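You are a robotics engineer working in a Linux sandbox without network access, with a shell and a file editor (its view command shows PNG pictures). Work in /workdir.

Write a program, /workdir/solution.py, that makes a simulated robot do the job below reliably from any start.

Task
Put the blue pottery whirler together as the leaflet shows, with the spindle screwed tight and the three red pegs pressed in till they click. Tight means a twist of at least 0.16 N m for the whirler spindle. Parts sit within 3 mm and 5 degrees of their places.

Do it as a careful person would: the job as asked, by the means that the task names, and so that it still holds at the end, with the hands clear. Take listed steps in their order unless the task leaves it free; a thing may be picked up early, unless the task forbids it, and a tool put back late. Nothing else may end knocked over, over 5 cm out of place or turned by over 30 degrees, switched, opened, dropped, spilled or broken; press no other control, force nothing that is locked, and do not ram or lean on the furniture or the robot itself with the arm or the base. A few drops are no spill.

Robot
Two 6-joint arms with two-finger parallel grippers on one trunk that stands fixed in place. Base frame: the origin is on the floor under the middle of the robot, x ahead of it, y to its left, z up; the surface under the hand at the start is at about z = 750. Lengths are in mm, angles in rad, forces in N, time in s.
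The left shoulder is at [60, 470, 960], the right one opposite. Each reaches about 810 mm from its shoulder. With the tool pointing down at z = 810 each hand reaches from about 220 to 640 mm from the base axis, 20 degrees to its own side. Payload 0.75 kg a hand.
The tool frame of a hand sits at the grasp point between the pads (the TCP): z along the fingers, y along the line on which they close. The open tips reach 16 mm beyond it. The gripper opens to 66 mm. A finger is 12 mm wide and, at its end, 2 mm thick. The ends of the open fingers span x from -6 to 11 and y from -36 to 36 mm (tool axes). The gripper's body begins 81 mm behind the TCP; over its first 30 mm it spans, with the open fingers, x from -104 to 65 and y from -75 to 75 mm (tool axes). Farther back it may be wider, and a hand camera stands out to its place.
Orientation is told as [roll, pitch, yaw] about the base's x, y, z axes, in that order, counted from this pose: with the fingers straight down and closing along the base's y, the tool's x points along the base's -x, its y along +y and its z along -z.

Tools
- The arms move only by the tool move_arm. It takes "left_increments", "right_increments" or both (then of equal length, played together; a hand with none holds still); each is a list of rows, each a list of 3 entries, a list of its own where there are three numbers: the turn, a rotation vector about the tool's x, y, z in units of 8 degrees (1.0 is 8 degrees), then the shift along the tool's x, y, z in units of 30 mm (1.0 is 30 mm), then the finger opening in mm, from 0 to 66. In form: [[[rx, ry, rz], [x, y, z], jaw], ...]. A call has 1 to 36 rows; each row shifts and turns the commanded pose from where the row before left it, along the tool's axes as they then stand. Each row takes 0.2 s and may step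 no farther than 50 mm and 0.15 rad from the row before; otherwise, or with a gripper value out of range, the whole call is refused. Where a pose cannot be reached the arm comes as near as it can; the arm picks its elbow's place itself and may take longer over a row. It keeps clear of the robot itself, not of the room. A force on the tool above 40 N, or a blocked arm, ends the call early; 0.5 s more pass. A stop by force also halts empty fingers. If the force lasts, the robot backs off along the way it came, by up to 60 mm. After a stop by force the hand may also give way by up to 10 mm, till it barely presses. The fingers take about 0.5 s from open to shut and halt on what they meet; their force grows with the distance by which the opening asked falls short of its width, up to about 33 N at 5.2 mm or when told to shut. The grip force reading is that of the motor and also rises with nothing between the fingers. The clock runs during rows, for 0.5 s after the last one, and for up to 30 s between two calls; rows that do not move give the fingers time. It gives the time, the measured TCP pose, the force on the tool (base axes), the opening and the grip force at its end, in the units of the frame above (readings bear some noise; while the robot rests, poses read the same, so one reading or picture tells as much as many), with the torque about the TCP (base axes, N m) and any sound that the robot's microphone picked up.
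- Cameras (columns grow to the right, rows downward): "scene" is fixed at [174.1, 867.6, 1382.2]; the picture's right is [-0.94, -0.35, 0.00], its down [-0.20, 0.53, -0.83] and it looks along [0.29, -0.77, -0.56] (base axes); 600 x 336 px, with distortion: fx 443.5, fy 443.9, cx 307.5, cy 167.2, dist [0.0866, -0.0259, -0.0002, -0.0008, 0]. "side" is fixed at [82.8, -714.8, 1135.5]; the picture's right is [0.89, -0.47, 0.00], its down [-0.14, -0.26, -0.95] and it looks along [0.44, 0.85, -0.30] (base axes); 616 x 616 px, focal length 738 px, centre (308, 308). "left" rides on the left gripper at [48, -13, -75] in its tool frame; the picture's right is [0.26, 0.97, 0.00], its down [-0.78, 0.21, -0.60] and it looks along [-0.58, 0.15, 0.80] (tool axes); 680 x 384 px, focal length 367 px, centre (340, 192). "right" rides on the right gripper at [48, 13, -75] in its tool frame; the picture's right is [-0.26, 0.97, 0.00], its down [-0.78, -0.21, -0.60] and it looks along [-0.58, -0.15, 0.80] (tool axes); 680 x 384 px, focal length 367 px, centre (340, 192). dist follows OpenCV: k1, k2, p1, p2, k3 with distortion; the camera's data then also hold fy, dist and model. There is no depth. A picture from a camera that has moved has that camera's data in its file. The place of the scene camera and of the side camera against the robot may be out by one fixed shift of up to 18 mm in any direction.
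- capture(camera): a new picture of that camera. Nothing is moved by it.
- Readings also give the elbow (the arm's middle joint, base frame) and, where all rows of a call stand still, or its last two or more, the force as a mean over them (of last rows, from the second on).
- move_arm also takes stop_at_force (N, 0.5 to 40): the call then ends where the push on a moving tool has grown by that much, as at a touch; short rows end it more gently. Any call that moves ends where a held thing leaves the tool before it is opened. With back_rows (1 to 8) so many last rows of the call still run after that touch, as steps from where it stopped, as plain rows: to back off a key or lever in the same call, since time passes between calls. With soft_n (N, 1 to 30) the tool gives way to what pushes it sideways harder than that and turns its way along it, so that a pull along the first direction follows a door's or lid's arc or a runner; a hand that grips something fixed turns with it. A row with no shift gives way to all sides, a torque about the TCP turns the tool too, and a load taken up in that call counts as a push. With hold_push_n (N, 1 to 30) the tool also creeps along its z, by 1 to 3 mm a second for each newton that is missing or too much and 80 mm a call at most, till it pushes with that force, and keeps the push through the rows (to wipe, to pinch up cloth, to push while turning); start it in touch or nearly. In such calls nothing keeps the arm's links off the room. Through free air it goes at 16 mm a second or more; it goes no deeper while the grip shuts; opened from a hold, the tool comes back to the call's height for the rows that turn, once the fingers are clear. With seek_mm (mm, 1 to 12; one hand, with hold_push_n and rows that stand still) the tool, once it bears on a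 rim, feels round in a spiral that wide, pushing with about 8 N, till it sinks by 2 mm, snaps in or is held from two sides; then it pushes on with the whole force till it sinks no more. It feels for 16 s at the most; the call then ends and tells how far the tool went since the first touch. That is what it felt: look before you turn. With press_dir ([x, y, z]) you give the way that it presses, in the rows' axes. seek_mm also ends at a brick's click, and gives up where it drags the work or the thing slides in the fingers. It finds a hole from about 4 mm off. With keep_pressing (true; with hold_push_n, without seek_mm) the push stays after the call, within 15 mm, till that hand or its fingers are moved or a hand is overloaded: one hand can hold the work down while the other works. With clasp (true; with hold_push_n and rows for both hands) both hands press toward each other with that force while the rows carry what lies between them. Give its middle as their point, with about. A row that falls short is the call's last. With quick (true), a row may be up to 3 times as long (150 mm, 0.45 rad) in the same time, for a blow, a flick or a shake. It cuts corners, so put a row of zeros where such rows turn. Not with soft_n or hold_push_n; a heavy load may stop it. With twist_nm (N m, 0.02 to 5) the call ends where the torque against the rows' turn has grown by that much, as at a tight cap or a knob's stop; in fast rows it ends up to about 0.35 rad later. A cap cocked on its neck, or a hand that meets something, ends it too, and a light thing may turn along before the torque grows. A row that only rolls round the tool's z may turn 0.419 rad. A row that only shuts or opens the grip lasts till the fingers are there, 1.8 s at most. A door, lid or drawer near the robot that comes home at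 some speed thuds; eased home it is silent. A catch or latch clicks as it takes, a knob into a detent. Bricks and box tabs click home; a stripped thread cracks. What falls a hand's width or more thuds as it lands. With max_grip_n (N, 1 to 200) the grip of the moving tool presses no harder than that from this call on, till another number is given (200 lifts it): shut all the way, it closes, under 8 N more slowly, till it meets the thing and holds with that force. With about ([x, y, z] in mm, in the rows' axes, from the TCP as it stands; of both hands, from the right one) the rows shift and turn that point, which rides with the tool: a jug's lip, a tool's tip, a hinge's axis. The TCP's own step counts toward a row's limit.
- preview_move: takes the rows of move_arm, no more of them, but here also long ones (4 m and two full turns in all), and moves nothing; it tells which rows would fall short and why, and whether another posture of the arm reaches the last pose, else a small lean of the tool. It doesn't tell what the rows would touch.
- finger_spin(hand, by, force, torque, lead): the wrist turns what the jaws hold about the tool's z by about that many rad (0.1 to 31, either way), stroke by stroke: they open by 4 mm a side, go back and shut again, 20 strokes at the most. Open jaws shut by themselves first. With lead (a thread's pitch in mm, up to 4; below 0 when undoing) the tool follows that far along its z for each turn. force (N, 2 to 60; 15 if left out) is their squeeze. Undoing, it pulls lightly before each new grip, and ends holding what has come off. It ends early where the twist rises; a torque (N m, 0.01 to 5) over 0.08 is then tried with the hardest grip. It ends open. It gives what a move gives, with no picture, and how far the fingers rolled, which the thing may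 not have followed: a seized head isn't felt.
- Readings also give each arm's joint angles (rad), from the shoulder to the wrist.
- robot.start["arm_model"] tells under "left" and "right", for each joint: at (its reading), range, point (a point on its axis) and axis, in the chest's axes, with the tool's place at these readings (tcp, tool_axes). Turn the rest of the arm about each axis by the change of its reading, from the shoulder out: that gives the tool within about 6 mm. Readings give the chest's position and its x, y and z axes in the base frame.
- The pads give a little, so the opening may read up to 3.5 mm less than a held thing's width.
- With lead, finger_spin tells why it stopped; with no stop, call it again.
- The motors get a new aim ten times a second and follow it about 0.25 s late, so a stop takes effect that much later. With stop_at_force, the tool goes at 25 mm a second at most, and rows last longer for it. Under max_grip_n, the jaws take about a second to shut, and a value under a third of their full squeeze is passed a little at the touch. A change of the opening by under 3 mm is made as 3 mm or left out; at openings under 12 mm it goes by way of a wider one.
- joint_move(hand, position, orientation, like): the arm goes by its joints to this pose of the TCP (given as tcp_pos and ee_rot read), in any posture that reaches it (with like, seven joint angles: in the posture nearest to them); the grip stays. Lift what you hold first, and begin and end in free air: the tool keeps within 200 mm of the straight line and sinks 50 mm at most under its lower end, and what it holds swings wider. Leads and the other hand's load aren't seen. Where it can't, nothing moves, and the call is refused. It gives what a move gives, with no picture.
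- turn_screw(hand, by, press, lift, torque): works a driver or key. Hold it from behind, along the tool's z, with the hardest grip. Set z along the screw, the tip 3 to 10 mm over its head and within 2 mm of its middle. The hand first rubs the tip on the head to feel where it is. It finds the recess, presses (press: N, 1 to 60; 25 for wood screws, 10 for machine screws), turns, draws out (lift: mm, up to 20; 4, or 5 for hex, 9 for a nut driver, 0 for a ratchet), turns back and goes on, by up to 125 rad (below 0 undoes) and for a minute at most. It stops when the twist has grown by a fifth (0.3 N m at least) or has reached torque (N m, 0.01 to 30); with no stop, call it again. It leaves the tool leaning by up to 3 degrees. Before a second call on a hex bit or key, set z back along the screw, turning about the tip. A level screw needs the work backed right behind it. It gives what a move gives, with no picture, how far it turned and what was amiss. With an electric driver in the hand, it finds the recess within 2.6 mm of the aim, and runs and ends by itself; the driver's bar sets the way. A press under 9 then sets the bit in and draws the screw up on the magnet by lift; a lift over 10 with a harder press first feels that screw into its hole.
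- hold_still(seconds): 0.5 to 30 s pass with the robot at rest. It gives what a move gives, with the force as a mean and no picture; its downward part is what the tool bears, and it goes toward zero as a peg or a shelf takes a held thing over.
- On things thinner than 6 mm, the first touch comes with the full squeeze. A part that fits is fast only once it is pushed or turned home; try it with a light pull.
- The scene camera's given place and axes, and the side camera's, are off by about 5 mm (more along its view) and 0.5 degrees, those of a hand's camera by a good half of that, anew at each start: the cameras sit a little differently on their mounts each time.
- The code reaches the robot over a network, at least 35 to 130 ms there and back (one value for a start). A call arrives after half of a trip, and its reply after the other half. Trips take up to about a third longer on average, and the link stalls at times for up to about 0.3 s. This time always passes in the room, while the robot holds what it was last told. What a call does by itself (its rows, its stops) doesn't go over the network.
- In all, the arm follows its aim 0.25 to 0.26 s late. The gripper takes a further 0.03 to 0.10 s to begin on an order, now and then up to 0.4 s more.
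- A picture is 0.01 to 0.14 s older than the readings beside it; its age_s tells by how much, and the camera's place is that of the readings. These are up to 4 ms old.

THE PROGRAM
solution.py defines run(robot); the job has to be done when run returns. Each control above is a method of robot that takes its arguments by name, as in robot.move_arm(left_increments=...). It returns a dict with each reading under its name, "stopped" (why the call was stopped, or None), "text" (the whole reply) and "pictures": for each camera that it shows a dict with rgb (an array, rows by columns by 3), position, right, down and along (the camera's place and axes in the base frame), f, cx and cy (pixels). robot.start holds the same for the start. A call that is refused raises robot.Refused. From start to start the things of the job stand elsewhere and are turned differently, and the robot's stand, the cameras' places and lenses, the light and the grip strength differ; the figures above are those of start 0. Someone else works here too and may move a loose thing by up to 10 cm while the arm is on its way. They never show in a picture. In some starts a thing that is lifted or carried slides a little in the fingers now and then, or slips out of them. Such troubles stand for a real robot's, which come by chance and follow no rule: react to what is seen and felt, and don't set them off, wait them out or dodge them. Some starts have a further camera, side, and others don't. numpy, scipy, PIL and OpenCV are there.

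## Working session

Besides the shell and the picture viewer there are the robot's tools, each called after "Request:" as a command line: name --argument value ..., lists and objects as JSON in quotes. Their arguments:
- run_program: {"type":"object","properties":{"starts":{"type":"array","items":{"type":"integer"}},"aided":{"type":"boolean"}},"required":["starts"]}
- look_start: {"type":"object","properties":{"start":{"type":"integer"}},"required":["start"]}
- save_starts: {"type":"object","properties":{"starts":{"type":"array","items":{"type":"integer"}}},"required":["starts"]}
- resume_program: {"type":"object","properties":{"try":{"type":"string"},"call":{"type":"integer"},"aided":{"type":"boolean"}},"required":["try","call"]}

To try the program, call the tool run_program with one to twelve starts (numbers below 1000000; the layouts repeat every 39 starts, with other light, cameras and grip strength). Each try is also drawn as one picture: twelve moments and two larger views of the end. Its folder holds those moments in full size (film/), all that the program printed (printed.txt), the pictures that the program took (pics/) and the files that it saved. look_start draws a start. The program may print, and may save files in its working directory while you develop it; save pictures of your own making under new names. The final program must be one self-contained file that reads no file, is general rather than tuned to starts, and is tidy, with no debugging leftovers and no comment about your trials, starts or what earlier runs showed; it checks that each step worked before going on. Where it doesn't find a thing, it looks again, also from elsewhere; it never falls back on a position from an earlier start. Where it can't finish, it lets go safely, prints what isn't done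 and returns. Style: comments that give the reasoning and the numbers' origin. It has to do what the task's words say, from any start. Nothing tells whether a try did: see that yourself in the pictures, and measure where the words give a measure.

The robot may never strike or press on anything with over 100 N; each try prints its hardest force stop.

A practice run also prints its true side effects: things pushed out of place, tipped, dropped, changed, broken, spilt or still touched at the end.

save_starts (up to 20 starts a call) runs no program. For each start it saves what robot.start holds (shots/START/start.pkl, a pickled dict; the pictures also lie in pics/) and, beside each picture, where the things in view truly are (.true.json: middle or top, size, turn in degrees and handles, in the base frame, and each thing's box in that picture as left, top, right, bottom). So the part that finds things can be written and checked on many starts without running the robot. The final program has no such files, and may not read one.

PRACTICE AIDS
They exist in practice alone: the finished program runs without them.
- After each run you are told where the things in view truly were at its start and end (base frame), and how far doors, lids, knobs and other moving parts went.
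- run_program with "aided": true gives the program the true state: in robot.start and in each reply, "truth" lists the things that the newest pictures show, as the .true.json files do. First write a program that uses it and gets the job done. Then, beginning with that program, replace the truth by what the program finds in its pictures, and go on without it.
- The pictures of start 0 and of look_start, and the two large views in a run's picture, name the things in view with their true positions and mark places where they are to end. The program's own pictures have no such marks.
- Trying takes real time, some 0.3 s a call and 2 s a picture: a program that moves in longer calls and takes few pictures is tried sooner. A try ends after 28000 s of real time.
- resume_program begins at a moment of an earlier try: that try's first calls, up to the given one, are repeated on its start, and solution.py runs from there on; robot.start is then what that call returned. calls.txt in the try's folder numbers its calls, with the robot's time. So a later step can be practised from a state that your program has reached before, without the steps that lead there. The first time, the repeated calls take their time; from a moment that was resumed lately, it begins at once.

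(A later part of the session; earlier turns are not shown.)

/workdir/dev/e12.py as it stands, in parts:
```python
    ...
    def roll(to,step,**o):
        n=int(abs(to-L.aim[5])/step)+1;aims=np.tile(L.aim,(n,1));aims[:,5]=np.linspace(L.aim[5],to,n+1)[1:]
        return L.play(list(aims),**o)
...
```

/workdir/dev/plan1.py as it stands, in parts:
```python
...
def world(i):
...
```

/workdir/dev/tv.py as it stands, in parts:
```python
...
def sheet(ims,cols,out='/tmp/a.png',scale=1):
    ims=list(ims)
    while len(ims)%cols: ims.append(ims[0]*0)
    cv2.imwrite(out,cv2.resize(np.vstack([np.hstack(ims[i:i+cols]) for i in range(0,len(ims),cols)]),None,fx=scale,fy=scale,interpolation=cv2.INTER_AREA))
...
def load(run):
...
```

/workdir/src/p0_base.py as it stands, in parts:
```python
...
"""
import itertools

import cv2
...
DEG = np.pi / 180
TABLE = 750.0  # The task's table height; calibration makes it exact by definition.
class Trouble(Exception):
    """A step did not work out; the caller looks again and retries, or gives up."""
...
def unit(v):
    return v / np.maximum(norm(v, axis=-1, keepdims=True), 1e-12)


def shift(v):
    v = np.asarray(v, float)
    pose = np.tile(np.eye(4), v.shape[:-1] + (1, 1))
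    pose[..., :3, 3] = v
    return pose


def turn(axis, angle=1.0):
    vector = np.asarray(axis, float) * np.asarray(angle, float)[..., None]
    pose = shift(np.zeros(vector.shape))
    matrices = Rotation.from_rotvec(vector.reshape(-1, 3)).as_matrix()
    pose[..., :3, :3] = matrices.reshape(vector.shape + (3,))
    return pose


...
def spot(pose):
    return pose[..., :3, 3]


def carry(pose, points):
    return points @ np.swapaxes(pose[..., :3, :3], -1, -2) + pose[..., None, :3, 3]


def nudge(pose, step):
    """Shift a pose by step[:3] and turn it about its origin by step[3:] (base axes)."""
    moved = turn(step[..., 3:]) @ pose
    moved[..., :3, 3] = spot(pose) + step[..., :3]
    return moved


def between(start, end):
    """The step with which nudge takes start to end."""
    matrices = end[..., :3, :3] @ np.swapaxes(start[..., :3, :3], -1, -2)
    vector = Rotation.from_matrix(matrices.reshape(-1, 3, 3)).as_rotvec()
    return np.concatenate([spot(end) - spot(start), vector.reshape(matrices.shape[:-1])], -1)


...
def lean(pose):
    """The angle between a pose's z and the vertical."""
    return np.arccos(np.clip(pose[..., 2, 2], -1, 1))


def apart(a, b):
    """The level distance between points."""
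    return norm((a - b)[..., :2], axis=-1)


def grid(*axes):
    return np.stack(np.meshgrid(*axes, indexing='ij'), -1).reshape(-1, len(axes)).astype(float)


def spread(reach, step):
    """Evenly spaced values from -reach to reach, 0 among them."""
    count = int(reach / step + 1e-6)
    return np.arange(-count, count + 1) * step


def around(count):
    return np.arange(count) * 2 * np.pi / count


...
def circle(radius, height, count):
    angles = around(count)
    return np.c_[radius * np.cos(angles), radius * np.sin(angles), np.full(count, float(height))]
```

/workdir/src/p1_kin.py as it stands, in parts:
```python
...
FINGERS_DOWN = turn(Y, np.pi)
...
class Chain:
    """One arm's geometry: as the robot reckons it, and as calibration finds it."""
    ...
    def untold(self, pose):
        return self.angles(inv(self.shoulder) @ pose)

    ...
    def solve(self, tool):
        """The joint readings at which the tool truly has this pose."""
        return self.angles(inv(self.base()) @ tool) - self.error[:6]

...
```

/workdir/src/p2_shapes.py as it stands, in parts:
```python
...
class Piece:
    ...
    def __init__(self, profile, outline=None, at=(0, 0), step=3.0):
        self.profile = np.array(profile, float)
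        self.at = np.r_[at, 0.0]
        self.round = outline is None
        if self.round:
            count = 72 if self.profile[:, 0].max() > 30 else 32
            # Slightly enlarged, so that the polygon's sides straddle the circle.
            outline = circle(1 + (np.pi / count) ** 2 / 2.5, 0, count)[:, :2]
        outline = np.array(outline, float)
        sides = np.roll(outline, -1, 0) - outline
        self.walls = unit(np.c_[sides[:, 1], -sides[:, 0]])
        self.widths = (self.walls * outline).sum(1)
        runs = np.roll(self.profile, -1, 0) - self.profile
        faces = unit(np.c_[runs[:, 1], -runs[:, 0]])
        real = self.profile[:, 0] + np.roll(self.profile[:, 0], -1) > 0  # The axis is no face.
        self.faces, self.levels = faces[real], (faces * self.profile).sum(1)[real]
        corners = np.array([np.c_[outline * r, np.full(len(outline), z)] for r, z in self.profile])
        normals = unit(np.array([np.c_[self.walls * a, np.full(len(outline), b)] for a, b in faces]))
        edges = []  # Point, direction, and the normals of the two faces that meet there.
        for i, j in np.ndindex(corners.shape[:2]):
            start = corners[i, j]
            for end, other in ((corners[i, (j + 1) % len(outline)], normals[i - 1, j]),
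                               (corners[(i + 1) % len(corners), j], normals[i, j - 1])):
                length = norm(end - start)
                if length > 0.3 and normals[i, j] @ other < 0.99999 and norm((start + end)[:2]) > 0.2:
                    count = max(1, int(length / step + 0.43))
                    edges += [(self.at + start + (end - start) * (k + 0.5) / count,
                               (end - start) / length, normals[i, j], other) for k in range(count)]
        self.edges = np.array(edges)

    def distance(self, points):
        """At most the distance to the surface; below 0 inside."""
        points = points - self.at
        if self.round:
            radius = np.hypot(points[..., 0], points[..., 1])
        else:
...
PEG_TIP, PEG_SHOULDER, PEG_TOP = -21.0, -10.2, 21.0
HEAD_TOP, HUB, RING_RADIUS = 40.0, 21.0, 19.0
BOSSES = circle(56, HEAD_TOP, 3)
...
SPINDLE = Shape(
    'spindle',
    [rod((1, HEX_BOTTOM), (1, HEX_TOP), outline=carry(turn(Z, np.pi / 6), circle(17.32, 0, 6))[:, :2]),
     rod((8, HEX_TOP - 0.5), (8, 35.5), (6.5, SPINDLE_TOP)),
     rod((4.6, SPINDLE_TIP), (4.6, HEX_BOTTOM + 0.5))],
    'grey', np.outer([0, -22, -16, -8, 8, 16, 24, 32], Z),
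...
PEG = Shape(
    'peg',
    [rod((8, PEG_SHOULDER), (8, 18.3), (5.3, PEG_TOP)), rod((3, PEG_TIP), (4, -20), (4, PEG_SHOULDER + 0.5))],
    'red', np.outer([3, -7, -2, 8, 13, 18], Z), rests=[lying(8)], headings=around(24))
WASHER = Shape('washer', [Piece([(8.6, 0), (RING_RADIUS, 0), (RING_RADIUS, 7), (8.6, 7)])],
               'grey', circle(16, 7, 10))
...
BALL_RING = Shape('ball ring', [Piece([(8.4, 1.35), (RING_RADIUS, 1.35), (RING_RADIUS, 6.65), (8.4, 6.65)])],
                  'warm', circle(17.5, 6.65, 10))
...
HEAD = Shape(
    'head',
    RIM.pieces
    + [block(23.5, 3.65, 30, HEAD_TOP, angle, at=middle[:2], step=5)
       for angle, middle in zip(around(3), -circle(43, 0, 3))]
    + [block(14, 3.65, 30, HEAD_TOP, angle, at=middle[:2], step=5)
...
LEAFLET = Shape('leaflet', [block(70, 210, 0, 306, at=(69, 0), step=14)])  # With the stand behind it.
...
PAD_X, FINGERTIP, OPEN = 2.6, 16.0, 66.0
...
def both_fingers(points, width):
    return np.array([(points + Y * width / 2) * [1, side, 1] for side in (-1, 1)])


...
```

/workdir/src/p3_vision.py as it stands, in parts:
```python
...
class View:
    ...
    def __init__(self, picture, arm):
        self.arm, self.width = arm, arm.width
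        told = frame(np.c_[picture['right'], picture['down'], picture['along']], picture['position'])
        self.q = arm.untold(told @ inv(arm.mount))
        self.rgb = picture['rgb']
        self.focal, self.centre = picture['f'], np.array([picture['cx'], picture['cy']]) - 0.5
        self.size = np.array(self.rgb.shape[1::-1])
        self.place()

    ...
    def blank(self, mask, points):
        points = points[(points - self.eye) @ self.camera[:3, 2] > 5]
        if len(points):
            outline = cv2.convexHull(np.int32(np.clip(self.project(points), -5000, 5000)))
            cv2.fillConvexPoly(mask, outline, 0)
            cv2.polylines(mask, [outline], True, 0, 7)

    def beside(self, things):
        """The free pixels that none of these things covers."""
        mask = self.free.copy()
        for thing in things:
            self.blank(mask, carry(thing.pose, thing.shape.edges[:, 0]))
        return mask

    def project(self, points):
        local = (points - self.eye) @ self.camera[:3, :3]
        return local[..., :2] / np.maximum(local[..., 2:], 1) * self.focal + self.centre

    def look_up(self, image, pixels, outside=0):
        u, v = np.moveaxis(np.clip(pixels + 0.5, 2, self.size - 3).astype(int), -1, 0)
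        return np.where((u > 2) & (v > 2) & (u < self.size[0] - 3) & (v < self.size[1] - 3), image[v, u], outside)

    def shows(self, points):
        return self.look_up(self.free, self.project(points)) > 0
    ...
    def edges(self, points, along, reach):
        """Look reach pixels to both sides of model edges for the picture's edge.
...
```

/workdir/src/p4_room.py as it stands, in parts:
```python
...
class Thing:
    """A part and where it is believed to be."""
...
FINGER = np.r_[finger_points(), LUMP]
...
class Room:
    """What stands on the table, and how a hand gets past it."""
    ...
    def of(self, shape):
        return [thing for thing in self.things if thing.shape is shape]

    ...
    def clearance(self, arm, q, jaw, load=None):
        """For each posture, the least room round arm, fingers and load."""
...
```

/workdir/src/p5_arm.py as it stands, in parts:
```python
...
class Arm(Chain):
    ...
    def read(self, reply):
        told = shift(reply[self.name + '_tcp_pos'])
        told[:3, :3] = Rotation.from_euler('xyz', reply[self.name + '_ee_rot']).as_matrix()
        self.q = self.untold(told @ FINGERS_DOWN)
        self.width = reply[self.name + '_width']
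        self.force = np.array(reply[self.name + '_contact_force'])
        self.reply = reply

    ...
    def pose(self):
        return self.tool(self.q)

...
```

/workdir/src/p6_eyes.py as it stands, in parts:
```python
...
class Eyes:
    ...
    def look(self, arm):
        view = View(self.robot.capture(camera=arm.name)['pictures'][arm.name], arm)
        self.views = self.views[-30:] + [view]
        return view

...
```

```bash
cd /workdir; cat > dev/stiff.py <<'E'
exec(open('/workdir/dev/tv.py').read())
D={k:[] for k in range(6)}
for run in ['010_start0','010_start27','010_start3','010_start32']:
    L=pickle.load(open(f'runs/{run}/log.pkl','rb'))
    i=int(run.split('start')[1]);st=pickle.load(open(f'shots/{i}/start.pkl','rb'))
    def told(r,n):
        t=shift(r[n+'_tcp_pos']);t[:3,:3]=Rotation.from_euler('xyz',r[n+'_ee_rot']).as_matrix();return t@FINGERS_DOWN
    cmd={n:told(st,n) for n in('left','right')}
    for n_,k,a,r in L:
        for n in cmd:
            if n+'_increments' in a:
                for row in a[n+'_increments']:
                    cmd[n]=cmd[n]@nudge(np.eye(4),np.r_[np.array(row[1])*30,np.array(row[0])*8*DEG])
                c=Chain(n);q=c.untold(told(r,n));aim=c.untold(cmd[n])
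                J=between(c.told(q),c.told(q+1e-5*np.eye(6)))/1e-5
                tau=J[:,:3]@np.array(r[n+'_contact_force'])/1000+J[:,3:]@np.array(r[n+'_torque'])
                for j in range(6): D[j].append((aim[j]-q[j],tau[j]))
for j in range(6):
    d=np.array(D[j]);d=d[np.abs(d[:,0])<.06]
    p=np.polyfit(d[:,1],d[:,0],1);print(j,len(d),'K',-1/p[0],'K2',-np.polyfit(d[:,0],d[:,1],1)[0],'bias',p[1]*1000,'res',np.std(d[:,0]-np.polyval(p,d[:,1]))*1000,'sd',d.std(0))
E
python3 dev/stiff.py; python3 -c "
import pickle;s=pickle.load(open('/workdir/shots/0/start.pkl','rb'));print([(j['range']) for j in s['arm_model']['left']['joints']] if 'joints' in s['arm_model']['left'] else s['arm_model']['left'])"
```

```text
0 101 K 1557.3832517362262 K2 14.765588098880091 bias 2.945963643016157 res 7.399453286263209 sd [0.01 1.13]
1 101 K 147.8845302786276 K2 44.46754297871137 bias -1.45146764908034 res 9.296084719833207 sd [0.01 0.9 ]
2 101 K 1755.2996310026112 K2 25.411055805720693 bias 3.02814722957224 res 10.000299791961156 sd [0.01 2.13]
3 101 K 78.70017079913252 K2 6.081341881935442 bias -3.1002861123048056 res 10.783302884102799 sd [0.01 0.25]
4 101 K 731.9094460716947 K2 88.36103652978888 bias -2.446010442560115 res 6.5632142745183355 sd [0.01 1.78]
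5 101 K 23.66328200006464 K2 3.352845163820234 bias 2.3197150123221357 res 10.110674493874303 sd [0.01 0.1 ]
{'at': [0.92153, 0.37559, 0.0, 1.15454, 0.0, 1.63468, 0.91717], 'range': [[-3.05433, 3.05433], [-1.81514, 1.22173], [0.0, 0.0], [0.03491, 3.10669], [-3.05433, 3.05433], [-1.8326, 2.19911], [-3.05433, 3.05433]], 'point': [[60.0, 470.0, -48.0], [60.0, 470.0, 0.0], [60.0, 470.0, 0.0], [160.0, 338.2, 257.3], [280.8, 179.1, 265.4], [341.2, 99.5, 269.5], [339.8, 101.4, 164.8]], 'axis': [[0.0, 0.0, -1.0], [0.7965, 0.6046, 0.0], [0.0, 0.0, 0.0], [0.7965, 0.6046, 0.0], [-0.6041, 0.7959, -0.0407], [0.7965, 0.6046, 0.0], [0.0139, -0.0184, 0.9997]], 'slides': [False, False, False, False, False, False, False], 'tcp': [338.5, 103.1, 69.8], 'tool_axes': [[-0.9999, 0.0034, 0.0132], [0.0036, 0.9998, 0.0184], [-0.0131, 0.0184, -0.9997]]}
```

```bash
cd /workdir; python3 - <<'E'
import re
p='src/p2_shapes.py';s=open(p).read()
s=s.replace("""        self.edges = np.array(edges)

    def distance(self, points):
        \"\"\"At most""","""        self.edges = np.array(edges)
        # Convex bits that together make up the piece: one for each side, if it has a bore.
        sectors = np.concatenate([corners, np.roll(corners, 1, 1)]).swapaxes(0, 1) + self.at
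        self.bits = sectors if self.profile[:, 0].min() > 0 else sectors.reshape(1, -1, 3)

    def distance(self, points):
        \"\"\"At most""")
open(p,'w').write(s)
p='src/p3_vision.py';s=open(p).read()
s=s.replace('''    def beside(self, things):
        """The free pixels that none of these things covers."""
        mask = self.free.copy()
        for thing in things:
            self.blank(mask, carry(thing.pose, thing.shape.edges[:, 0]))
        return mask
''','''    def beside(self, things):
        """The free pixels that none of these things covers."""
        mask = self.free.copy()
        for thing in things:
            for piece in thing.shape.pieces:
                for bit in piece.bits:
                    self.blank(mask, carry(thing.pose, bit))
        return mask

    def past(self, things):
        """This view for what lies behind these things and the load."""
        view = copy.copy(self)
        load = [Thing(self.load.shape, self.tool @ self.load.pose)] if self.load else []
        view.free, view.maps = self.beside(things + load), {}
        return view
''')
s=s.replace("self.arm, self.width = arm, arm.width\n","self.arm, self.width, self.load = arm, arm.width, arm.load\n")
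open(p,'w').write(s)
p='src/p0_base.py';s=open(p).read()
s=s.replace("import itertools\n","import copy\nimport itertools\n")
open(p,'w').write(s)
E
python3 - <<'E'
import json,glob
for f in sorted(glob.glob('/workdir/shots/0/pics/*side.true.json')):
    for t in json.load(open(f))['things']: print({k:v for k,v in t.items() if k!='box'})
E
grep -n "" runs/016_start0/calls.txt | tail -3; cat runs/016_start0/printed.txt | tail
```

```text
{'name': 'bearing washer', 'centre': [360.0, -115.0, 779.0], 'size': [38.0, 38.0, 7.0], 'yaw': 90.0, 'tilt': 0, 'foot_top_z': [776.0, 783.0]}
{'name': 'ball ring', 'centre': [435.0, -115.0, 780.0], 'size': [38.0, 38.0, 8.0], 'yaw': 90.0, 'tilt': 0, 'foot_top_z': [776.0, 784.0]}
{'name': 'bearing washer', 'centre': [510.0, -115.0, 779.0], 'size': [38.0, 38.0, 7.0], 'yaw': 90.0, 'tilt': 0, 'foot_top_z': [776.0, 783.0]}
{'name': 'spoked whirler head', 'centre': [488.0, 314.0, 770.0], 'size': [160.0, 160.0, 40.0], 'yaw': -133.0, 'tilt': 0, 'foot_top_z': [750.0, 790.0]}
{'name': 'whirler spindle', 'centre': [315.0, -166.0, 763.0], 'size': [35.0, 30.0, 74.0], 'yaw': 85.0, 'tilt': 98, 'foot_top_z': [743.0, 783.0]}
{'name': 'centring peg', 'centre': [334.0, 22.0, 758.0], 'size': [16.0, 16.0, 42.0], 'yaw': -149.0, 'tilt': 90, 'foot_top_z': [750.0, 766.0]}
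{'name': 'centring peg', 'centre': [316.0, 171.0, 758.0], 'size': [16.0, 16.0, 42.0], 'yaw': -140.0, 'tilt': 90, 'foot_top_z': [750.0, 766.0]}
{'name': 'centring peg', 'centre': [641.0, -187.0, 758.0], 'size': [16.0, 16.0, 42.0], 'yaw': 162.0, 'tilt': 90, 'foot_top_z': [750.0, 766.0]}
{'name': 'whirler parts board', 'centre': [450.0, -85.0, 765.0], 'size': [120.0, 250.0, 31.0], 'yaw': -90.0, 'tilt': 0, 'foot_top_z': [750.0, 781.0]}
{'name': 'cast whirler foot', 'centre': [460.0, 115.0, 771.0], 'size': [136.0, 136.0, 42.0], 'yaw': -90.0, 'tilt': 0, 'foot_top_z': [750.0, 792.0]}
128:128 295.4 s move_arm
129:129 297.2 s move_arm
130:130 297.2 s capture
```

```bash
cd /workdir; cp src/p7_hands.py dev/p7_old.py; cat > src/p7_plan.py <<'E'
# ------------------------------------------------------------ planning grips

class Hold:
    """The ways to hold a part: pinched across its axis, the tool tilted about the line of the pinch.

    The fingertips reach depth beyond the pinched point, which is at one of
    heights on the axis (the first is best). thickness is what lies between the
    pads, and gap how far each finger stays off it on the way there.
    """

    def __init__(self, shape, thickness, gap, heights, depth, tilts, spins=around(72)):
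        self.thickness, self.jaw, self.pad = thickness, thickness + 2 * gap, np.array([PAD_X, 0, FINGERTIP - depth])
        heights, tilts = grid(heights, np.unique(np.r_[tilts, np.negative(tilts)])).T
        tools = shift(np.outer(heights, Z)) @ FINGERS_DOWN @ turn(Y, tilts * DEG) @ shift(-self.pad)
        fingers = both_fingers(FINGER, thickness + 3).reshape(-1, 3)
        free = shape.distance(carry(tools, fingers)).min(1) > 0.9
        self.tools, self.costs, self.spins = tools[free], 0.02 * np.abs(heights - heights[0])[free], spins


# Spindle and pegs lie flat and end upright, so a tool tilted by about 45 degrees to
# their axis is equally far from the vertical at both ends of the way; larger tilts
# serve to lay them down elsewhere. The head's spokes leave room for 8 mm of
# fingertip beside its hub.
PIN_TILTS = [42, 46, 50, 55, 60, 66, 78, 90, 104, 118, 132]
RING_TILTS = [0, 8, 16, 24, 32, 40, 46]
HOLDS = {
    SPINDLE: Hold(SPINDLE, 16, 8, [4, 12, 20], 4.5, PIN_TILTS),
    PEG: Hold(PEG, 16, 7, [5, 9], 3.2, PIN_TILTS),
    WASHER: Hold(WASHER, 38, 7, [3.5], 4, RING_TILTS),
    BALL_RING: Hold(BALL_RING, 38, 7, [4], 4.5, RING_TILTS),
    HEAD: Hold(HEAD, 42, 6, [HEAD_TOP], 7.5, [0, 4, 8], around(6)),
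}
BACK_OFF = 70.0  # From this far before a grip or above a place, the hand takes a last look.
DETOUR = 2.5     # The cost of laying a part down and taking it anew, on the scale of effort.


def effort(arm, tools, jaw, things, askew=0.4):
    """How awkward tool poses are (inf: impossible), with the ways back along the tool and straight up."""
    shape, tools = tools.shape[:-2], tools.reshape(-1, 4, 4)
    costs = np.full(len(tools), np.inf)
    # Fingers that close askew to the table would scrape it with one tip.
    chosen = np.flatnonzero((tools[:, 2, 2] < -0.3) & (np.abs(tools[:, 2, 1]) < askew))
    tools = tools[chosen]
    if len(tools):
        q = arm.solve(np.array([tools, tools @ shift(-20 * Z), tools @ shift(-BACK_OFF * Z), shift(55 * Z) @ tools]))
        leeway, room = arm.leeway(q).min(0), Room(things, unknown=0.0)
        least = np.where((leeway > 0) & (np.abs(q - q[0]).max((0, 2)) < 0.7), 7.0, 0.0)
        for postures, opening, reserve in zip(q, (jaw, jaw, OPEN, jaw), (0, 0, 3, 3)):
            good = least > 0.6
            if good.any():
                least[good] = np.minimum(least[good], room.clearance(arm, postures[good], opening) - reserve)
        cost = (0.12 * (7 - least) + 3 * np.maximum(0.25 - leeway, 0) + 3 * np.abs(tools[:, 2, 1])
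                + 0.15 * np.abs(q[0, :, 3]) + 1.3 * (np.pi - lean(tools)) ** 2)
        costs[chosen] = np.where(least > 0.6, cost, np.inf)
    return costs.reshape(shape)


def best_grips(arm, hold, poses, things, askew=0.4):
    """For each pose of a part and each way to hold it: the least effort, and the tool's pose for it."""
    tools = poses[:, None, None] @ turn(Z, hold.spins) @ hold.tools[:, None]
    costs = effort(arm, tools, hold.jaw, things, askew)
    return costs.min(2), np.take_along_axis(tools, costs.argmin(2)[..., None, None, None], 2)[:, :, 0]


def free_places(room, thing, count=10):
    """Poses in which a part could lie free on the table, in front of the leaflet."""
    # The table reaches about 420 in front of the leaflet and is wider than it.
    places = spot(room.of(LEAFLET)[0].pose) * [1, 1, 0] + grid(np.arange(-350, -100, 20), spread(260, 20), [TABLE])
    others = Room([other for other in room.things if other is not thing])
    room_there = np.min([others.distance(places + height * Z, table=False) for height in (8, 32)], 0)
    places = places[room_there > min(thing.shape.radius + 22, 90)]
    places = places[room.chance.permutation(len(places))[:count]]
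    headings = around(12) if thing.shape in (PEG, SPINDLE) else [0.0]
    return (shift(places)[:, None] @ turn(Z, headings) @ thing.shape.rests[0]).reshape(-1, 4, 4)


def plan(arms, room, thing, places):
    """How to get a part to one of places: arm, grip (the tool in the part's frame) and where to lay it down first."""
    hold, things = HOLDS[thing.shape], [other for other in room.things if other is not thing]
    takes, tools = (np.concatenate(x) for x in zip(*[best_grips(arm, hold, thing.pose[None], things) for arm in arms]))
    puts = np.array([best_grips(arm, hold, places, things)[0].min(0) for arm in arms]) + hold.costs
    totals, rest = takes + puts, None
    if totals.min() > 2 + DETOUR:
        rests = free_places(room, thing)
        between_costs = np.stack([best_grips(arm, hold, rests, things, 0.01)[0] for arm in arms], 1)
        onward = (between_costs + puts).min((1, 2), initial=np.inf)
        detours = takes + hold.costs + between_costs + onward[:, None, None] + DETOUR
        if detours.min(initial=np.inf) < totals.min():
            best = detours.min((1, 2)).argmin()
            totals, rest = detours[best], rests[best]
    who, how = np.unravel_index(totals.argmin(), totals.shape)
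    TRACE('plan', thing, totals.min(), arms[who], tools[who, how], rest)
    if np.isinf(totals.min()):
        raise Trouble(f'no way to take the {thing.shape.name}')
    return arms[who], inv(thing.pose) @ tools[who, how], rest


E
rm src/p7_hands.py
cat > dev/plan2.py <<'E'
exec(open('/workdir/dev/plan1.py').read().replace('Hands','Eyes'))
for s,h in HOLDS.items(): print(s.name,len(h.tools))
last=[]
TRACE=lambda *a:last.append(a)
for i in map(int,sys.argv[1:]):
    e=world(i);F=spot(e.foot.pose).copy();d=apart(F,spot(e.left.shoulder))
    if d>560:
        F[:2]-=(unit((F-spot(e.left.shoulder))[:2])*(d-550));e.foot.pose=shift(F)
    out=[];t0=time.time()
    def go(th,places):
        try:
            arm,g,rest=plan(e.arms,e.room,th,places);out.append(f"{th.shape.name[:2]} {arm.name[0]}{last[-1][2]:.1f}{'R' if rest is not None else ''}")
        except Trouble: out.append(f"{th.shape.name[:2]} FAIL{spot(th.pose)[:2].round()}")
        th.pose=places[0]
    go(e.room.of(SPINDLE)[0],shift(F+Z*76)[None])
    W=e.room.of(WASHER)
    for th,z in zip([W[0],e.room.of(BALL_RING)[0],W[1]],(58,65,73)): go(th,shift(F+Z*z)[None])
    H=e.room.of(HEAD)[0];go(H,(shift(F+Z*80)@turn(Z,around(18)[:3])))
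    for k,p in enumerate(e.room.of(PEG)): go(p,shift(carry(H.pose,BOSSES)+Z*-PEG_SHOULDER)[k:])
    print(i,f'{d:.0f} {time.time()-t0:.0f}s',' | '.join(out),flush=True)
E
(OMP_NUM_THREADS=1 python3 dev/plan2.py $(seq 0 2 38) > /tmp/p0.txt 2>&1 &  OMP_NUM_THREADS=1 python3 dev/plan2.py $(seq 1 2 38) > /tmp/p1.txt 2>&1; wait); cat /tmp/p0.txt /tmp/p1.txt | sort -n
```

```text
0 535 33s sp r4.0 | wa l1.0 | ba l1.7 | wa r1.9 | he l0.0 | pe l5.1R | pe l5.6R | pe FAIL[ 641. -187.]
ball ring 13
ball ring 13
head 5
head 5
peg 44
peg 44
spindle 60
spindle 60
washer 13
washer 13
1 676 27s sp r1.6 | wa r0.6 | ba r0.6 | wa r0.6 | he l0.1 | pe FAIL[630. -47.] | pe FAIL[397.  42.] | pe r2.2
2 535 31s sp l2.6 | wa l1.0 | ba l1.7 | wa r1.9 | he l0.0 | pe FAIL[ 501. -187.] | pe FAIL[567.  13.] | pe l5.2R
3 569 29s sp l3.3 | wa r1.1 | ba r1.1 | wa r1.1 | he l0.0 | pe r2.2 | pe l5.4R | pe FAIL[610.  31.]
4 535 24s sp l3.5 | wa l1.1 | ba l1.6 | wa r1.9 | he l0.0 | pe r2.3 | pe FAIL[565.  81.] | pe FAIL[510.  12.]
5 535 28s sp l4.4 | wa r0.6 | ba r0.6 | wa r0.7 | he l0.0 | pe l5.5R | pe FAIL[494.  43.] | pe FAIL[ 332. -210.]
6 569 26s sp r2.3 | wa l0.8 | ba r1.1 | wa r1.1 | he l0.0 | pe FAIL[574. 130.] | pe r6.6R | pe r2.4
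7 535 25s sp l2.2 | wa l0.9 | ba l1.7 | wa r1.9 | he l0.0 | pe r2.3 | pe FAIL[574.  95.] | pe FAIL[560.  37.]
8 605 19s sp r4.5 | wa r1.8 | ba r1.8 | wa r1.8 | he l0.1 | pe r3.1 | pe r3.2 | pe l5.1R
9 574 33s sp FAIL[ 360. -107.] | wa r0.3 | ba r0.3 | wa r0.3 | he l0.0 | pe FAIL[452. -99.] | pe FAIL[ 585. -212.] | pe r2.5
10 535 25s sp r2.5 | wa l1.3 | ba r1.9 | wa r1.9 | he l0.0 | pe FAIL[563.  75.] | pe FAIL[604.  46.] | pe r2.5
11 535 19s sp r3.6 | wa l0.9 | ba l1.8 | wa r1.9 | he l0.0 | pe r3.2 | pe r2.2 | pe FAIL[612.  97.]
12 535 23s sp r5.4R | wa l1.0 | ba l1.7 | wa r1.9 | he l0.0 | pe l2.7 | pe r2.3 | pe r4.9R
13 535 19s sp l2.3 | wa l0.7 | ba l1.5 | wa r1.9 | he l0.0 | pe FAIL[ 640. -145.] | pe l3.4 | pe FAIL[594.  64.]
14 535 24s sp r2.8 | wa l1.5 | ba r1.9 | wa r1.9 | he l0.0 | pe FAIL[572.  77.] | pe r7.5R | pe r2.4
15 535 23s sp r1.7 | wa r0.6 | ba r0.6 | wa r0.7 | he l0.0 | pe r2.3 | pe FAIL[303. 129.] | pe r2.2
16 535 21s sp r3.4 | wa l1.2 | ba l1.7 | wa r1.9 | he l0.0 | pe r2.5 | pe FAIL[577. 117.] | pe l5.3R
17 535 21s sp l5.5R | wa l0.8 | ba l1.5 | wa r1.9 | he l0.0 | pe r3.7 | pe r3.0 | pe l5.2R
18 535 21s sp r2.7 | wa l1.6 | ba r1.9 | wa r1.9 | he l0.0 | pe l3.0 | pe r4.9R | pe FAIL[528.   6.]
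19 535 19s sp l2.5 | wa l1.0 | ba l1.7 | wa r1.9 | he l0.0 | pe FAIL[ 623. -127.] | pe l2.2 | pe l2.3
20 535 23s sp l4.7R | wa l0.9 | ba l1.5 | wa r1.9 | he l0.0 | pe l3.0 | pe FAIL[559.  57.] | pe r2.9
21 606 21s sp r8.5R | wa r0.6 | ba r0.6 | wa r0.7 | he l0.0 | pe r2.3 | pe r3.1 | pe r2.4
22 535 20s sp l2.8 | wa l1.0 | ba l1.7 | wa r1.9 | he l0.0 | pe r3.6 | pe r8.3R | pe l2.4
23 535 26s sp l7.0R | wa l1.6 | ba r1.9 | wa r1.9 | he l0.0 | pe r3.2 | pe FAIL[539.   1.] | pe l5.2R
24 535 25s sp r7.5R | wa l0.5 | ba l1.1 | wa r1.9 | he l0.0 | pe FAIL[566. 134.] | pe l4.6R | pe r2.3
25 535 23s sp FAIL[ 630. -115.] | wa l1.0 | ba l1.7 | wa r1.9 | he l0.0 | pe r2.9 | pe FAIL[579.  16.] | pe r2.3
26 614 22s sp r3.8 | wa r0.1 | ba r0.1 | wa r0.1 | he l0.0 | pe r3.5 | pe FAIL[275.  42.] | pe FAIL[548.  -1.]
27 474 20s sp FAIL[512. -86.] | wa l0.1 | ba l0.3 | wa l1.0 | he l0.0 | pe l2.6 | pe FAIL[607. 143.] | pe l2.4
28 535 24s sp r1.6 | wa r0.6 | ba r0.6 | wa r0.7 | he l0.0 | pe r2.3 | pe FAIL[ 570. -133.] | pe l5.2R
29 569 23s sp r3.2 | wa r1.1 | ba r1.1 | wa r1.1 | he l0.0 | pe l4.7R | pe FAIL[ 615. -105.] | pe FAIL[592.   7.]
30 535 26s sp r2.3 | wa r0.6 | ba r0.6 | wa r0.7 | he l0.0 | pe FAIL[ 231. -207.] | pe r2.2 | pe l5.5R
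31 535 19s sp FAIL[599.   8.] | wa r1.9 | ba r1.9 | wa r1.9 | he l0.0 | pe l4.8R | pe l2.3 | pe l2.3
32 640 18s sp r2.9 | wa r1.1 | ba r1.1 | wa r1.1 | he l0.0 | pe r2.1 | pe r2.1 | pe FAIL[377.  64.]
33 535 19s sp r2.7 | wa l1.0 | ba l1.7 | wa r1.9 | he l0.0 | pe FAIL[586.  63.] | pe l2.3 | pe l2.4
34 503 18s sp l4.8 | wa l0.6 | ba l1.1 | wa l1.8 | he l0.0 | pe l2.8 | pe l2.8 | pe l2.9
35 535 24s sp r3.2 | wa l1.8 | ba r1.9 | wa r1.9 | he l0.0 | pe FAIL[615.  81.] | pe l7.5R | pe FAIL[587.  28.]
36 474 24s sp FAIL[439.  86.] | wa l0.0 | ba l0.3 | wa l0.8 | he l0.0 | pe r4.0 | pe FAIL[602.  85.] | pe r2.5
37 535 29s sp l5.9R | wa l1.1 | ba l1.8 | wa r1.9 | he l0.0 | pe FAIL[593. -14.] | pe FAIL[404. -11.] | pe l3.1
38 644 24s sp FAIL[ 602. -193.] | wa r0.3 | ba r0.3 | wa r0.3 | he l0.0 | pe r2.4 | pe l3.3 | pe r3.1
```

```bash
cd /workdir; cat > dev/plan3.py <<'E'
exec(open('/workdir/dev/plan1.py').read().replace('Hands','Eyes'))
for i in map(int,sys.argv[1:]):
    e=world(i)
    for th in e.room.of(SPINDLE)+e.room.of(PEG):
        hold=HOLDS[th.shape];things=[o for o in e.room.things if o is not th]
        def n(things): return [int(np.isfinite(best_grips(a,hold,th.pose[None],things)[0]).sum()) for a in e.arms]
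        full=n(things)
        if sum(full)>2: continue
        txt=''
        for a in e.arms:
            r=unit((spot(th.pose)-spot(a.shoulder))*[1,1,0]);ls=np.arange(0,70,2)*DEG
            t=shift(spot(th.pose))@turn(Z,np.arctan2(r[1],r[0]))@turn(Y,-ls)@FINGERS_DOWN@shift(-13*Z)
            ok=a.leeway(a.solve(t))>0
            if ok.any(): txt+=f' {a.name[0]}:lean{ls[ok][0]/DEG:.0f} head{np.arccos(abs(r@unit(th.pose[:3,2]*[1,1,0])))/DEG:.0f}'
        near=sorted((round(float(o.distance(carry(th.pose,th.shape.skin)).min())),o.shape.name) for o in things)[:2]
        print(i,th.shape.name,spot(th.pose)[:2],full,'free',n([]),'noleaf',n([o for o in things if o.shape is not LEAFLET]),txt,near,flush=True)
E
(OMP_NUM_THREADS=1 python3 dev/plan3.py $(seq 0 2 38) > /tmp/p0.txt 2>&1 &  OMP_NUM_THREADS=1 python3 dev/plan3.py $(seq 1 2 38) > /tmp/p1.txt 2>&1; wait); cat /tmp/p0.txt /tmp/p1.txt | sort -n
```

```text
1 peg [630. -47.] [0, 0] free [0, 0] noleaf [0, 0]  r:lean36 head81 [(39, 'foot'), (51, 'leaflet')]
2 peg [567.  13.] [0, 2] free [0, 0] noleaf [0, 0]  l:lean26 head72 r:lean34 head14 [(25, 'board'), (31, 'foot')]
3 peg [610.  31.] [0, 0] free [0, 0] noleaf [0, 0]  l:lean34 head55 [(20, 'leaflet'), (61, 'foot')]
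5 peg [ 332. -210.] [0, 0] free [1, 40] noleaf [0, 0]  r:lean0 head67 [(-7, 'board'), (17, 'washer')]
5 peg [494.  43.] [0, 0] free [24, 0] noleaf [0, 0]  l:lean4 head10 r:lean24 head75 [(0, 'foot'), (15, 'spindle')]
9 spindle [ 360. -107.] [0, 0] free [23, 32] noleaf [0, 0]  l:lean16 head72 r:lean0 head41 [(5, 'board'), (27, 'peg')]
10 peg [604.  46.] [2, 0] free [0, 0] noleaf [0, 0]  l:lean30 head45 [(27, 'peg'), (28, 'board')]
25 spindle [ 630. -115.] [0, 0] free [0, 0] noleaf [0, 0]  r:lean22 head84 [(18, 'leaflet'), (27, 'board')]
29 peg [ 615. -105.] [0, 0] free [0, 0] noleaf [0, 0]  r:lean20 head79 [(18, 'leaflet'), (18, 'spindle')]
29 peg [592.   7.] [0, 1] free [0, 0] noleaf [0, 0]  l:lean36 head79 r:lean40 head18 [(26, 'spindle'), (40, 'leaflet')]
31 spindle [599.   8.] [0, 0] free [0, 0] noleaf [0, 0]  l:lean36 head10 r:lean42 head87 [(24, 'leaflet'), (41, 'board')]
35 peg [615.  81.] [0, 0] free [0, 0] noleaf [0, 0]  l:lean26 head50 [(15, 'leaflet'), (25, 'peg')]
36 peg [602.  85.] [1, 0] free [0, 0] noleaf [0, 0]  l:lean20 head63 [(28, 'board'), (28, 'leaflet')]
36 spindle [439.  86.] [0, 0] free [19, 0] noleaf [0, 0]  l:lean0 head31 r:lean24 head70 [(0, 'board'), (38, 'foot')]
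38 spindle [ 602. -193.] [0, 0] free [0, 0] noleaf [0, 0]  r:lean4 head57 [(-1, 'board'), (43, 'washer')]
```

```bash
cd /workdir; cat > dev/plan4.py <<'E'
exec(open('/workdir/dev/plan1.py').read().replace('Hands','Eyes'))
e=world(int(sys.argv[1]));F=spot(e.foot.pose);hold=HOLDS[PEG]
H=e.room.of(HEAD)[0]
tl=np.round(np.arctan2(hold.tools[:,0,2],-hold.tools[:,2,2])/DEG).astype(int)
for a in around(12):
    H.pose=shift(F+80*Z)@turn(Z,a);B=shift(carry(H.pose,BOSSES)-PEG_SHOULDER*Z)
    things=[o for o in e.room.things if o.shape is not PEG]+[Thing(PEG,b) for b in B[1:]]
    out=[]
    for arm in e.arms:
        c=best_grips(arm,hold,B[:1],things)[0][0]
        out.append(' '.join(f'{t}:{c[tl==t].min():.1f}' for t in np.unique(tl) if np.isfinite(c[tl==t].min())))
    print(round(a/DEG),spot(B[0])[:2],'L',out[0],'| R',out[1])
E
python3 dev/plan4.py 0; python3 dev/plan4.py 6
```

```text
0 [516. 115.] L -66:1.9 -60:1.6 -55:1.3 -50:1.1 -46:1.0 -42:0.8 42:0.8 46:1.0 50:1.1 55:1.3 60:1.6 66:1.9 | R -66:2.2 -60:1.8 -55:1.6 -50:1.5 50:1.7 55:1.7 60:1.9 66:2.3
30 [508.5 143. ] L -66:1.9 -60:1.6 -55:1.3 -50:1.1 -46:1.0 -42:0.8 42:0.8 46:1.0 50:1.1 55:1.3 60:1.6 66:1.9 | R -55:1.9
60 [488.  163.5] L -66:1.9 -60:1.6 -55:1.3 -50:1.1 -46:1.0 -42:0.8 42:0.8 46:1.0 50:1.1 55:1.3 60:1.6 66:1.9 | R 
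90 [460. 171.] L -66:1.9 -60:1.6 -55:1.3 -50:1.1 -46:0.9 -42:0.8 42:0.8 46:0.9 50:1.1 55:1.3 60:1.6 66:1.9 | R -55:1.9 55:2.4
120 [432.  163.5] L -66:1.9 -60:1.6 -55:1.3 -50:1.1 -46:0.9 -42:0.8 42:0.8 46:0.9 50:1.1 55:1.3 60:1.6 66:1.9 | R -66:2.1 -60:1.8 -55:1.5 -50:1.3 -46:1.6 50:1.3 55:1.5 60:1.8 66:2.1
150 [411.5 143. ] L -66:1.9 -60:1.6 -55:1.3 -50:1.1 -46:0.9 -42:0.8 42:0.8 46:0.9 50:1.1 55:1.3 60:1.6 66:1.9 | R -66:1.9 -60:1.6 -55:1.3 -50:1.1 -46:0.9 -42:1.0 42:0.9 46:0.9 50:1.1 55:1.3 60:1.6 66:1.9
180 [404. 115.] L -66:1.9 -60:1.6 -55:1.3 -50:1.1 -46:0.9 -42:0.8 42:0.8 46:0.9 50:1.1 55:1.3 60:1.6 66:1.9 | R -66:1.9 -60:1.6 -55:1.4 -50:1.1 -46:0.9 -42:0.8 42:0.7 46:0.9 50:1.1 55:1.3 60:1.6 66:1.9
210 [411.5  87. ] L -66:1.9 -60:1.6 -55:1.3 -50:1.1 -46:1.0 -42:0.8 42:0.8 46:1.0 50:1.1 55:1.3 60:1.6 66:1.9 | R -66:1.9 -60:1.6 -55:1.4 -50:1.1 -46:0.9 -42:0.8 42:0.8 46:0.9 50:1.1 55:1.4 60:1.6 66:1.9
240 [432.   66.5] L -66:1.9 -60:1.6 -55:1.3 -50:1.1 -46:1.0 -42:0.8 42:0.8 46:1.0 50:1.1 55:1.3 60:1.6 66:1.9 | R -66:1.9 -60:1.6 -55:1.4 -50:1.1 -46:1.0 -42:0.8 42:0.8 46:0.9 50:1.1 55:1.4 60:1.6 66:1.9
270 [460.  59.] L -66:1.9 -60:1.6 -55:1.3 -50:1.1 -46:1.0 -42:0.8 42:0.8 46:1.0 50:1.1 55:1.3 60:1.6 66:1.9 | R -66:1.9 -60:1.6 -55:1.4 -50:1.1 -46:0.9 -42:0.8 42:0.7 46:0.9 50:1.1 55:1.4 60:1.6 66:1.9
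300 [488.   66.5] L -66:1.9 -60:1.6 -55:1.3 -50:1.1 -46:1.0 -42:0.8 42:0.8 46:1.0 50:1.1 55:1.3 60:1.6 66:1.9 | R -66:1.9 -60:1.6 -55:1.3 -50:1.1 -46:0.9 -42:0.8 42:0.7 46:0.9 50:1.1 55:1.3 60:1.6 66:1.9
330 [508.5  87. ] L -66:1.9 -60:1.6 -55:1.3 -50:1.1 -46:1.0 -42:0.8 42:0.8 46:1.0 50:1.1 55:1.3 60:1.6 66:1.9 | R -66:2.0 -60:1.6 -55:1.3 -50:1.1 -46:0.9 -42:1.2 42:1.2 46:0.9 50:1.1 55:1.3 60:1.6 66:2.0
0 [516.  65.] L -66:1.9 -60:1.6 -55:1.4 -50:1.1 -46:1.0 -42:0.8 42:0.8 46:1.0 50:1.1 55:1.4 60:1.6 66:1.9 | R -66:1.9 -60:1.6 -55:1.3 -50:1.1 -46:0.9 -42:0.8 42:0.8 46:0.9 50:1.1 55:1.3 60:1.6 66:1.9
30 [508.5  93. ] L -66:1.9 -60:1.6 -55:1.3 -50:1.1 -46:1.0 -42:0.8 42:0.8 46:1.0 50:1.1 55:1.3 60:1.6 66:1.9 | R -60:2.8 -55:1.4 -50:1.1 -46:1.1 -42:1.3 42:1.5 46:1.3 50:1.3 55:1.4
60 [488.  113.5] L -66:1.9 -60:1.6 -55:1.3 -50:1.1 -46:1.0 -42:0.8 42:0.8 46:1.0 50:1.1 55:1.3 60:1.6 66:1.9 | R -55:1.4 -50:1.1 -46:1.2 46:1.2 50:1.4 55:2.0
90 [460. 121.] L -66:1.9 -60:1.6 -55:1.3 -50:1.1 -46:1.0 -42:0.8 42:0.8 46:1.0 50:1.1 55:1.3 60:1.6 66:1.9 | R -66:2.3 -60:1.8 -55:1.4 -50:1.1 -46:0.9 -42:1.1 42:1.2 46:1.2 50:1.3 55:1.5 60:2.2 66:2.5
120 [432.  113.5] L -66:1.9 -60:1.6 -55:1.3 -50:1.1 -46:1.0 -42:0.8 42:0.8 46:1.0 50:1.1 55:1.3 60:1.6 66:1.9 | R -66:1.9 -60:1.6 -55:1.3 -50:1.1 -46:0.9 -42:0.8 42:0.7 46:0.9 50:1.1 55:1.3 60:1.6 66:1.9
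150 [411.5  93. ] L -66:1.9 -60:1.6 -55:1.3 -50:1.1 -46:0.9 -42:0.8 42:0.8 46:1.0 50:1.1 55:1.3 60:1.6 66:1.9 | R -66:2.0 -60:1.6 -55:1.4 -50:1.1 -46:0.9 -42:0.8 42:0.7 46:0.9 50:1.1 55:1.4 60:1.6 66:1.9
180 [404.  65.] L -66:1.9 -60:1.6 -55:1.3 -50:1.1 -46:1.0 -42:0.8 42:0.8 46:1.0 50:1.1 55:1.3 60:1.6 66:1.9 | R -66:1.9 -60:1.6 -55:1.4 -50:1.1 -46:1.0 -42:0.8 42:0.8 46:1.0 50:1.1 55:1.4 60:1.6 66:1.9
210 [411.5  37. ] L -66:1.9 -60:1.6 -55:1.3 -50:1.1 -46:1.0 -42:0.8 42:0.8 46:1.0 50:1.1 55:1.3 60:1.6 66:1.9 | R -66:1.9 -60:1.6 -55:1.4 -50:1.1 -46:1.0 -42:0.8 42:0.8 46:1.0 50:1.1 55:1.4 60:1.6 66:1.9
240 [432.   16.5] L -66:1.9 -60:1.6 -55:1.3 -50:1.1 -46:1.0 -42:0.8 42:0.8 46:1.0 50:1.1 55:1.3 60:1.6 66:1.9 | R -66:1.9 -60:1.6 -55:1.4 -50:1.1 -46:1.0 -42:0.8 42:0.8 46:1.0 50:1.1 55:1.4 60:1.6 66:1.9
270 [460.   9.] L -66:1.9 -60:1.6 -55:1.3 -50:1.1 -46:1.0 -42:0.8 42:0.8 46:1.0 50:1.1 55:1.3 60:1.6 66:1.9 | R -66:1.9 -60:1.6 -55:1.4 -50:1.1 -46:1.0 -42:0.8 42:0.8 46:1.0 50:1.1 55:1.4 60:1.6 66:1.9
300 [488.   16.5] L -66:2.0 -60:1.6 -55:1.3 -50:1.1 -46:1.0 -42:0.8 42:0.8 46:1.0 50:1.1 55:1.3 60:1.6 66:2.1 | R -66:1.9 -60:1.6 -55:1.4 -50:1.1 -46:1.0 -42:0.8 42:0.8 46:0.9 50:1.1 55:1.4 60:1.6 66:1.9
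330 [508.5  37. ] L -66:2.0 -60:1.6 -55:1.4 -50:1.1 -46:1.0 -42:0.8 42:0.8 46:1.0 50:1.1 55:1.3 60:1.6 66:2.1 | R -66:1.9 -60:1.6 -55:1.4 -50:1.1 -46:0.9 -42:0.8 42:0.7 46:0.9 50:1.1 55:1.4 60:1.6 66:1.9
```

```bash
cd /workdir; cat > /tmp/d.py <<'E'
exec(open('/workdir/dev/plan1.py').read().replace('Hands','Eyes'))
e=world(0);th=e.room.of(PEG)[2];print(spot(th.pose));hold=HOLDS[PEG]
things=[o for o in e.room.things if o is not th]
tl=np.round(np.arctan2(hold.tools[:,0,2],-hold.tools[:,2,2])/DEG).astype(int)
for a in e.arms:
    c=best_grips(a,hold,th.pose[None],things)[0][0];print(a.name,tl[np.isfinite(c)],c[np.isfinite(c)])
r=free_places(e.room,th);print(spot(r[::12]))
for a in e.arms:
    c=best_grips(a,hold,r,things,.01)[0];print(a.name,dict(zip(tl,np.isfinite(c).sum(0))))
print(spot(e.room.of(LEAFLET)[0].pose))
E
python3 /tmp/d.py
```

```text
[ 641. -187.  758.]
left [] []
right [ 132  118  104 -104 -118  132  118  104 -104 -118] [1.57 1.26 1.84 1.78 1.23 1.6  1.31 1.9  1.83 1.27]
[[345. 375. 758.]
 [345.  95. 758.]
 [305. 355. 758.]
 [305. 235. 758.]
 [305. 275. 758.]
 [385. 235. 758.]
 [325. 375. 758.]
 [325. 275. 758.]
 [365. 335. 758.]
 [345. 355. 758.]]
left {np.int64(132): np.int64(52), np.int64(118): np.int64(86), np.int64(104): np.int64(97), np.int64(90): np.int64(112), np.int64(78): np.int64(98), np.int64(66): np.int64(81), np.int64(60): np.int64(58), np.int64(55): np.int64(49), np.int64(50): np.int64(40), np.int64(46): np.int64(0), np.int64(42): np.int64(0), np.int64(-42): np.int64(33), np.int64(-46): np.int64(40), np.int64(-50): np.int64(44), np.int64(-55): np.int64(57), np.int64(-60): np.int64(74), np.int64(-66): np.int64(82), np.int64(-78): np.int64(99), np.int64(-90): np.int64(112), np.int64(-104): np.int64(99), np.int64(-118): np.int64(86), np.int64(-132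): np.int64(38)}
right {np.int64(132): np.int64(3), np.int64(118): np.int64(4), np.int64(104): np.int64(1), np.int64(90): np.int64(0), np.int64(78): np.int64(2), np.int64(66): np.int64(2), np.int64(60): np.int64(2), np.int64(55): np.int64(2), np.int64(50): np.int64(0), np.int64(46): np.int64(0), np.int64(42): np.int64(0), np.int64(-42): np.int64(0), np.int64(-46): np.int64(2), np.int64(-50): np.int64(2), np.int64(-55): np.int64(4), np.int64(-60): np.int64(4), np.int64(-66): np.int64(4), np.int64(-78): np.int64(3), np.int64(-90): np.int64(0), np.int64(-104): np.int64(1), np.int64(-118): np.int64(2), np.int64(-132): np.int64(0)}
[655. 115. 755.]
```

```bash
cd /workdir; cat > dev/top.py <<'E'
# top-view drawing of layouts from truth
exec(open('/workdir/dev/plan1.py').read().replace('Hands','Eyes'))
ims=[]
for i in map(int,sys.argv[1:]):
    e=world(i);im=np.full((520,700,3),255,np.uint8)
    P=lambda p:(int(420-p[1]),int(720-p[0]))
    for t in e.room.things:
        col={'peg':(0,0,255),'spindle':(0,140,0),'foot':(255,0,0)}.get(t.shape.name,(90,90,90))
        for p in carry(t.pose,t.shape.edges[:,0]):
            if t.shape is not LEAFLET or p[2]<760: cv2.circle(im,P(p),0,col,-1)
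    for a in e.arms: cv2.circle(im,P(spot(a.shoulder)),590,(200,200,0),1)
    cv2.putText(im,str(i),(10,30),0,1,(0,0,0),2);cv2.rectangle(im,(0,0),(699,519),(0,0,0))
    ims.append(im)
sheet(ims,3,scale=.75)
E
python3 dev/top.py 1 3 5 9 25 29 31 35 36 38 2 10
python3 - <<'E'
import sys;sys.argv=['x']
exec(open('/workdir/dev/plan1.py').read().replace('Hands','Eyes'))
R=[]
for i in range(39):
    e=world(i);L=spot(e.room.of(LEAFLET)[0].pose);P=np.array([spot(t.pose)-L for t in e.room.things if t.shape is not LEAFLET])
    R.append(np.r_[L[:2],spot(e.foot.pose)[:2]-L[:2],P[:,:2].min(0),P[:,:2].max(0)])
R=np.array(R);print(R.min(0),R.max(0),np.median(R,0),sep='\n')
E
```

```text
[ 605.  -67. -216.  -90. -378. -361. -144.   99.]
[ 705.  215. -158.   82. -293. -194.    4.  316.]
[ 655.  115. -195.    0. -340. -276.  -56.  197.]
```

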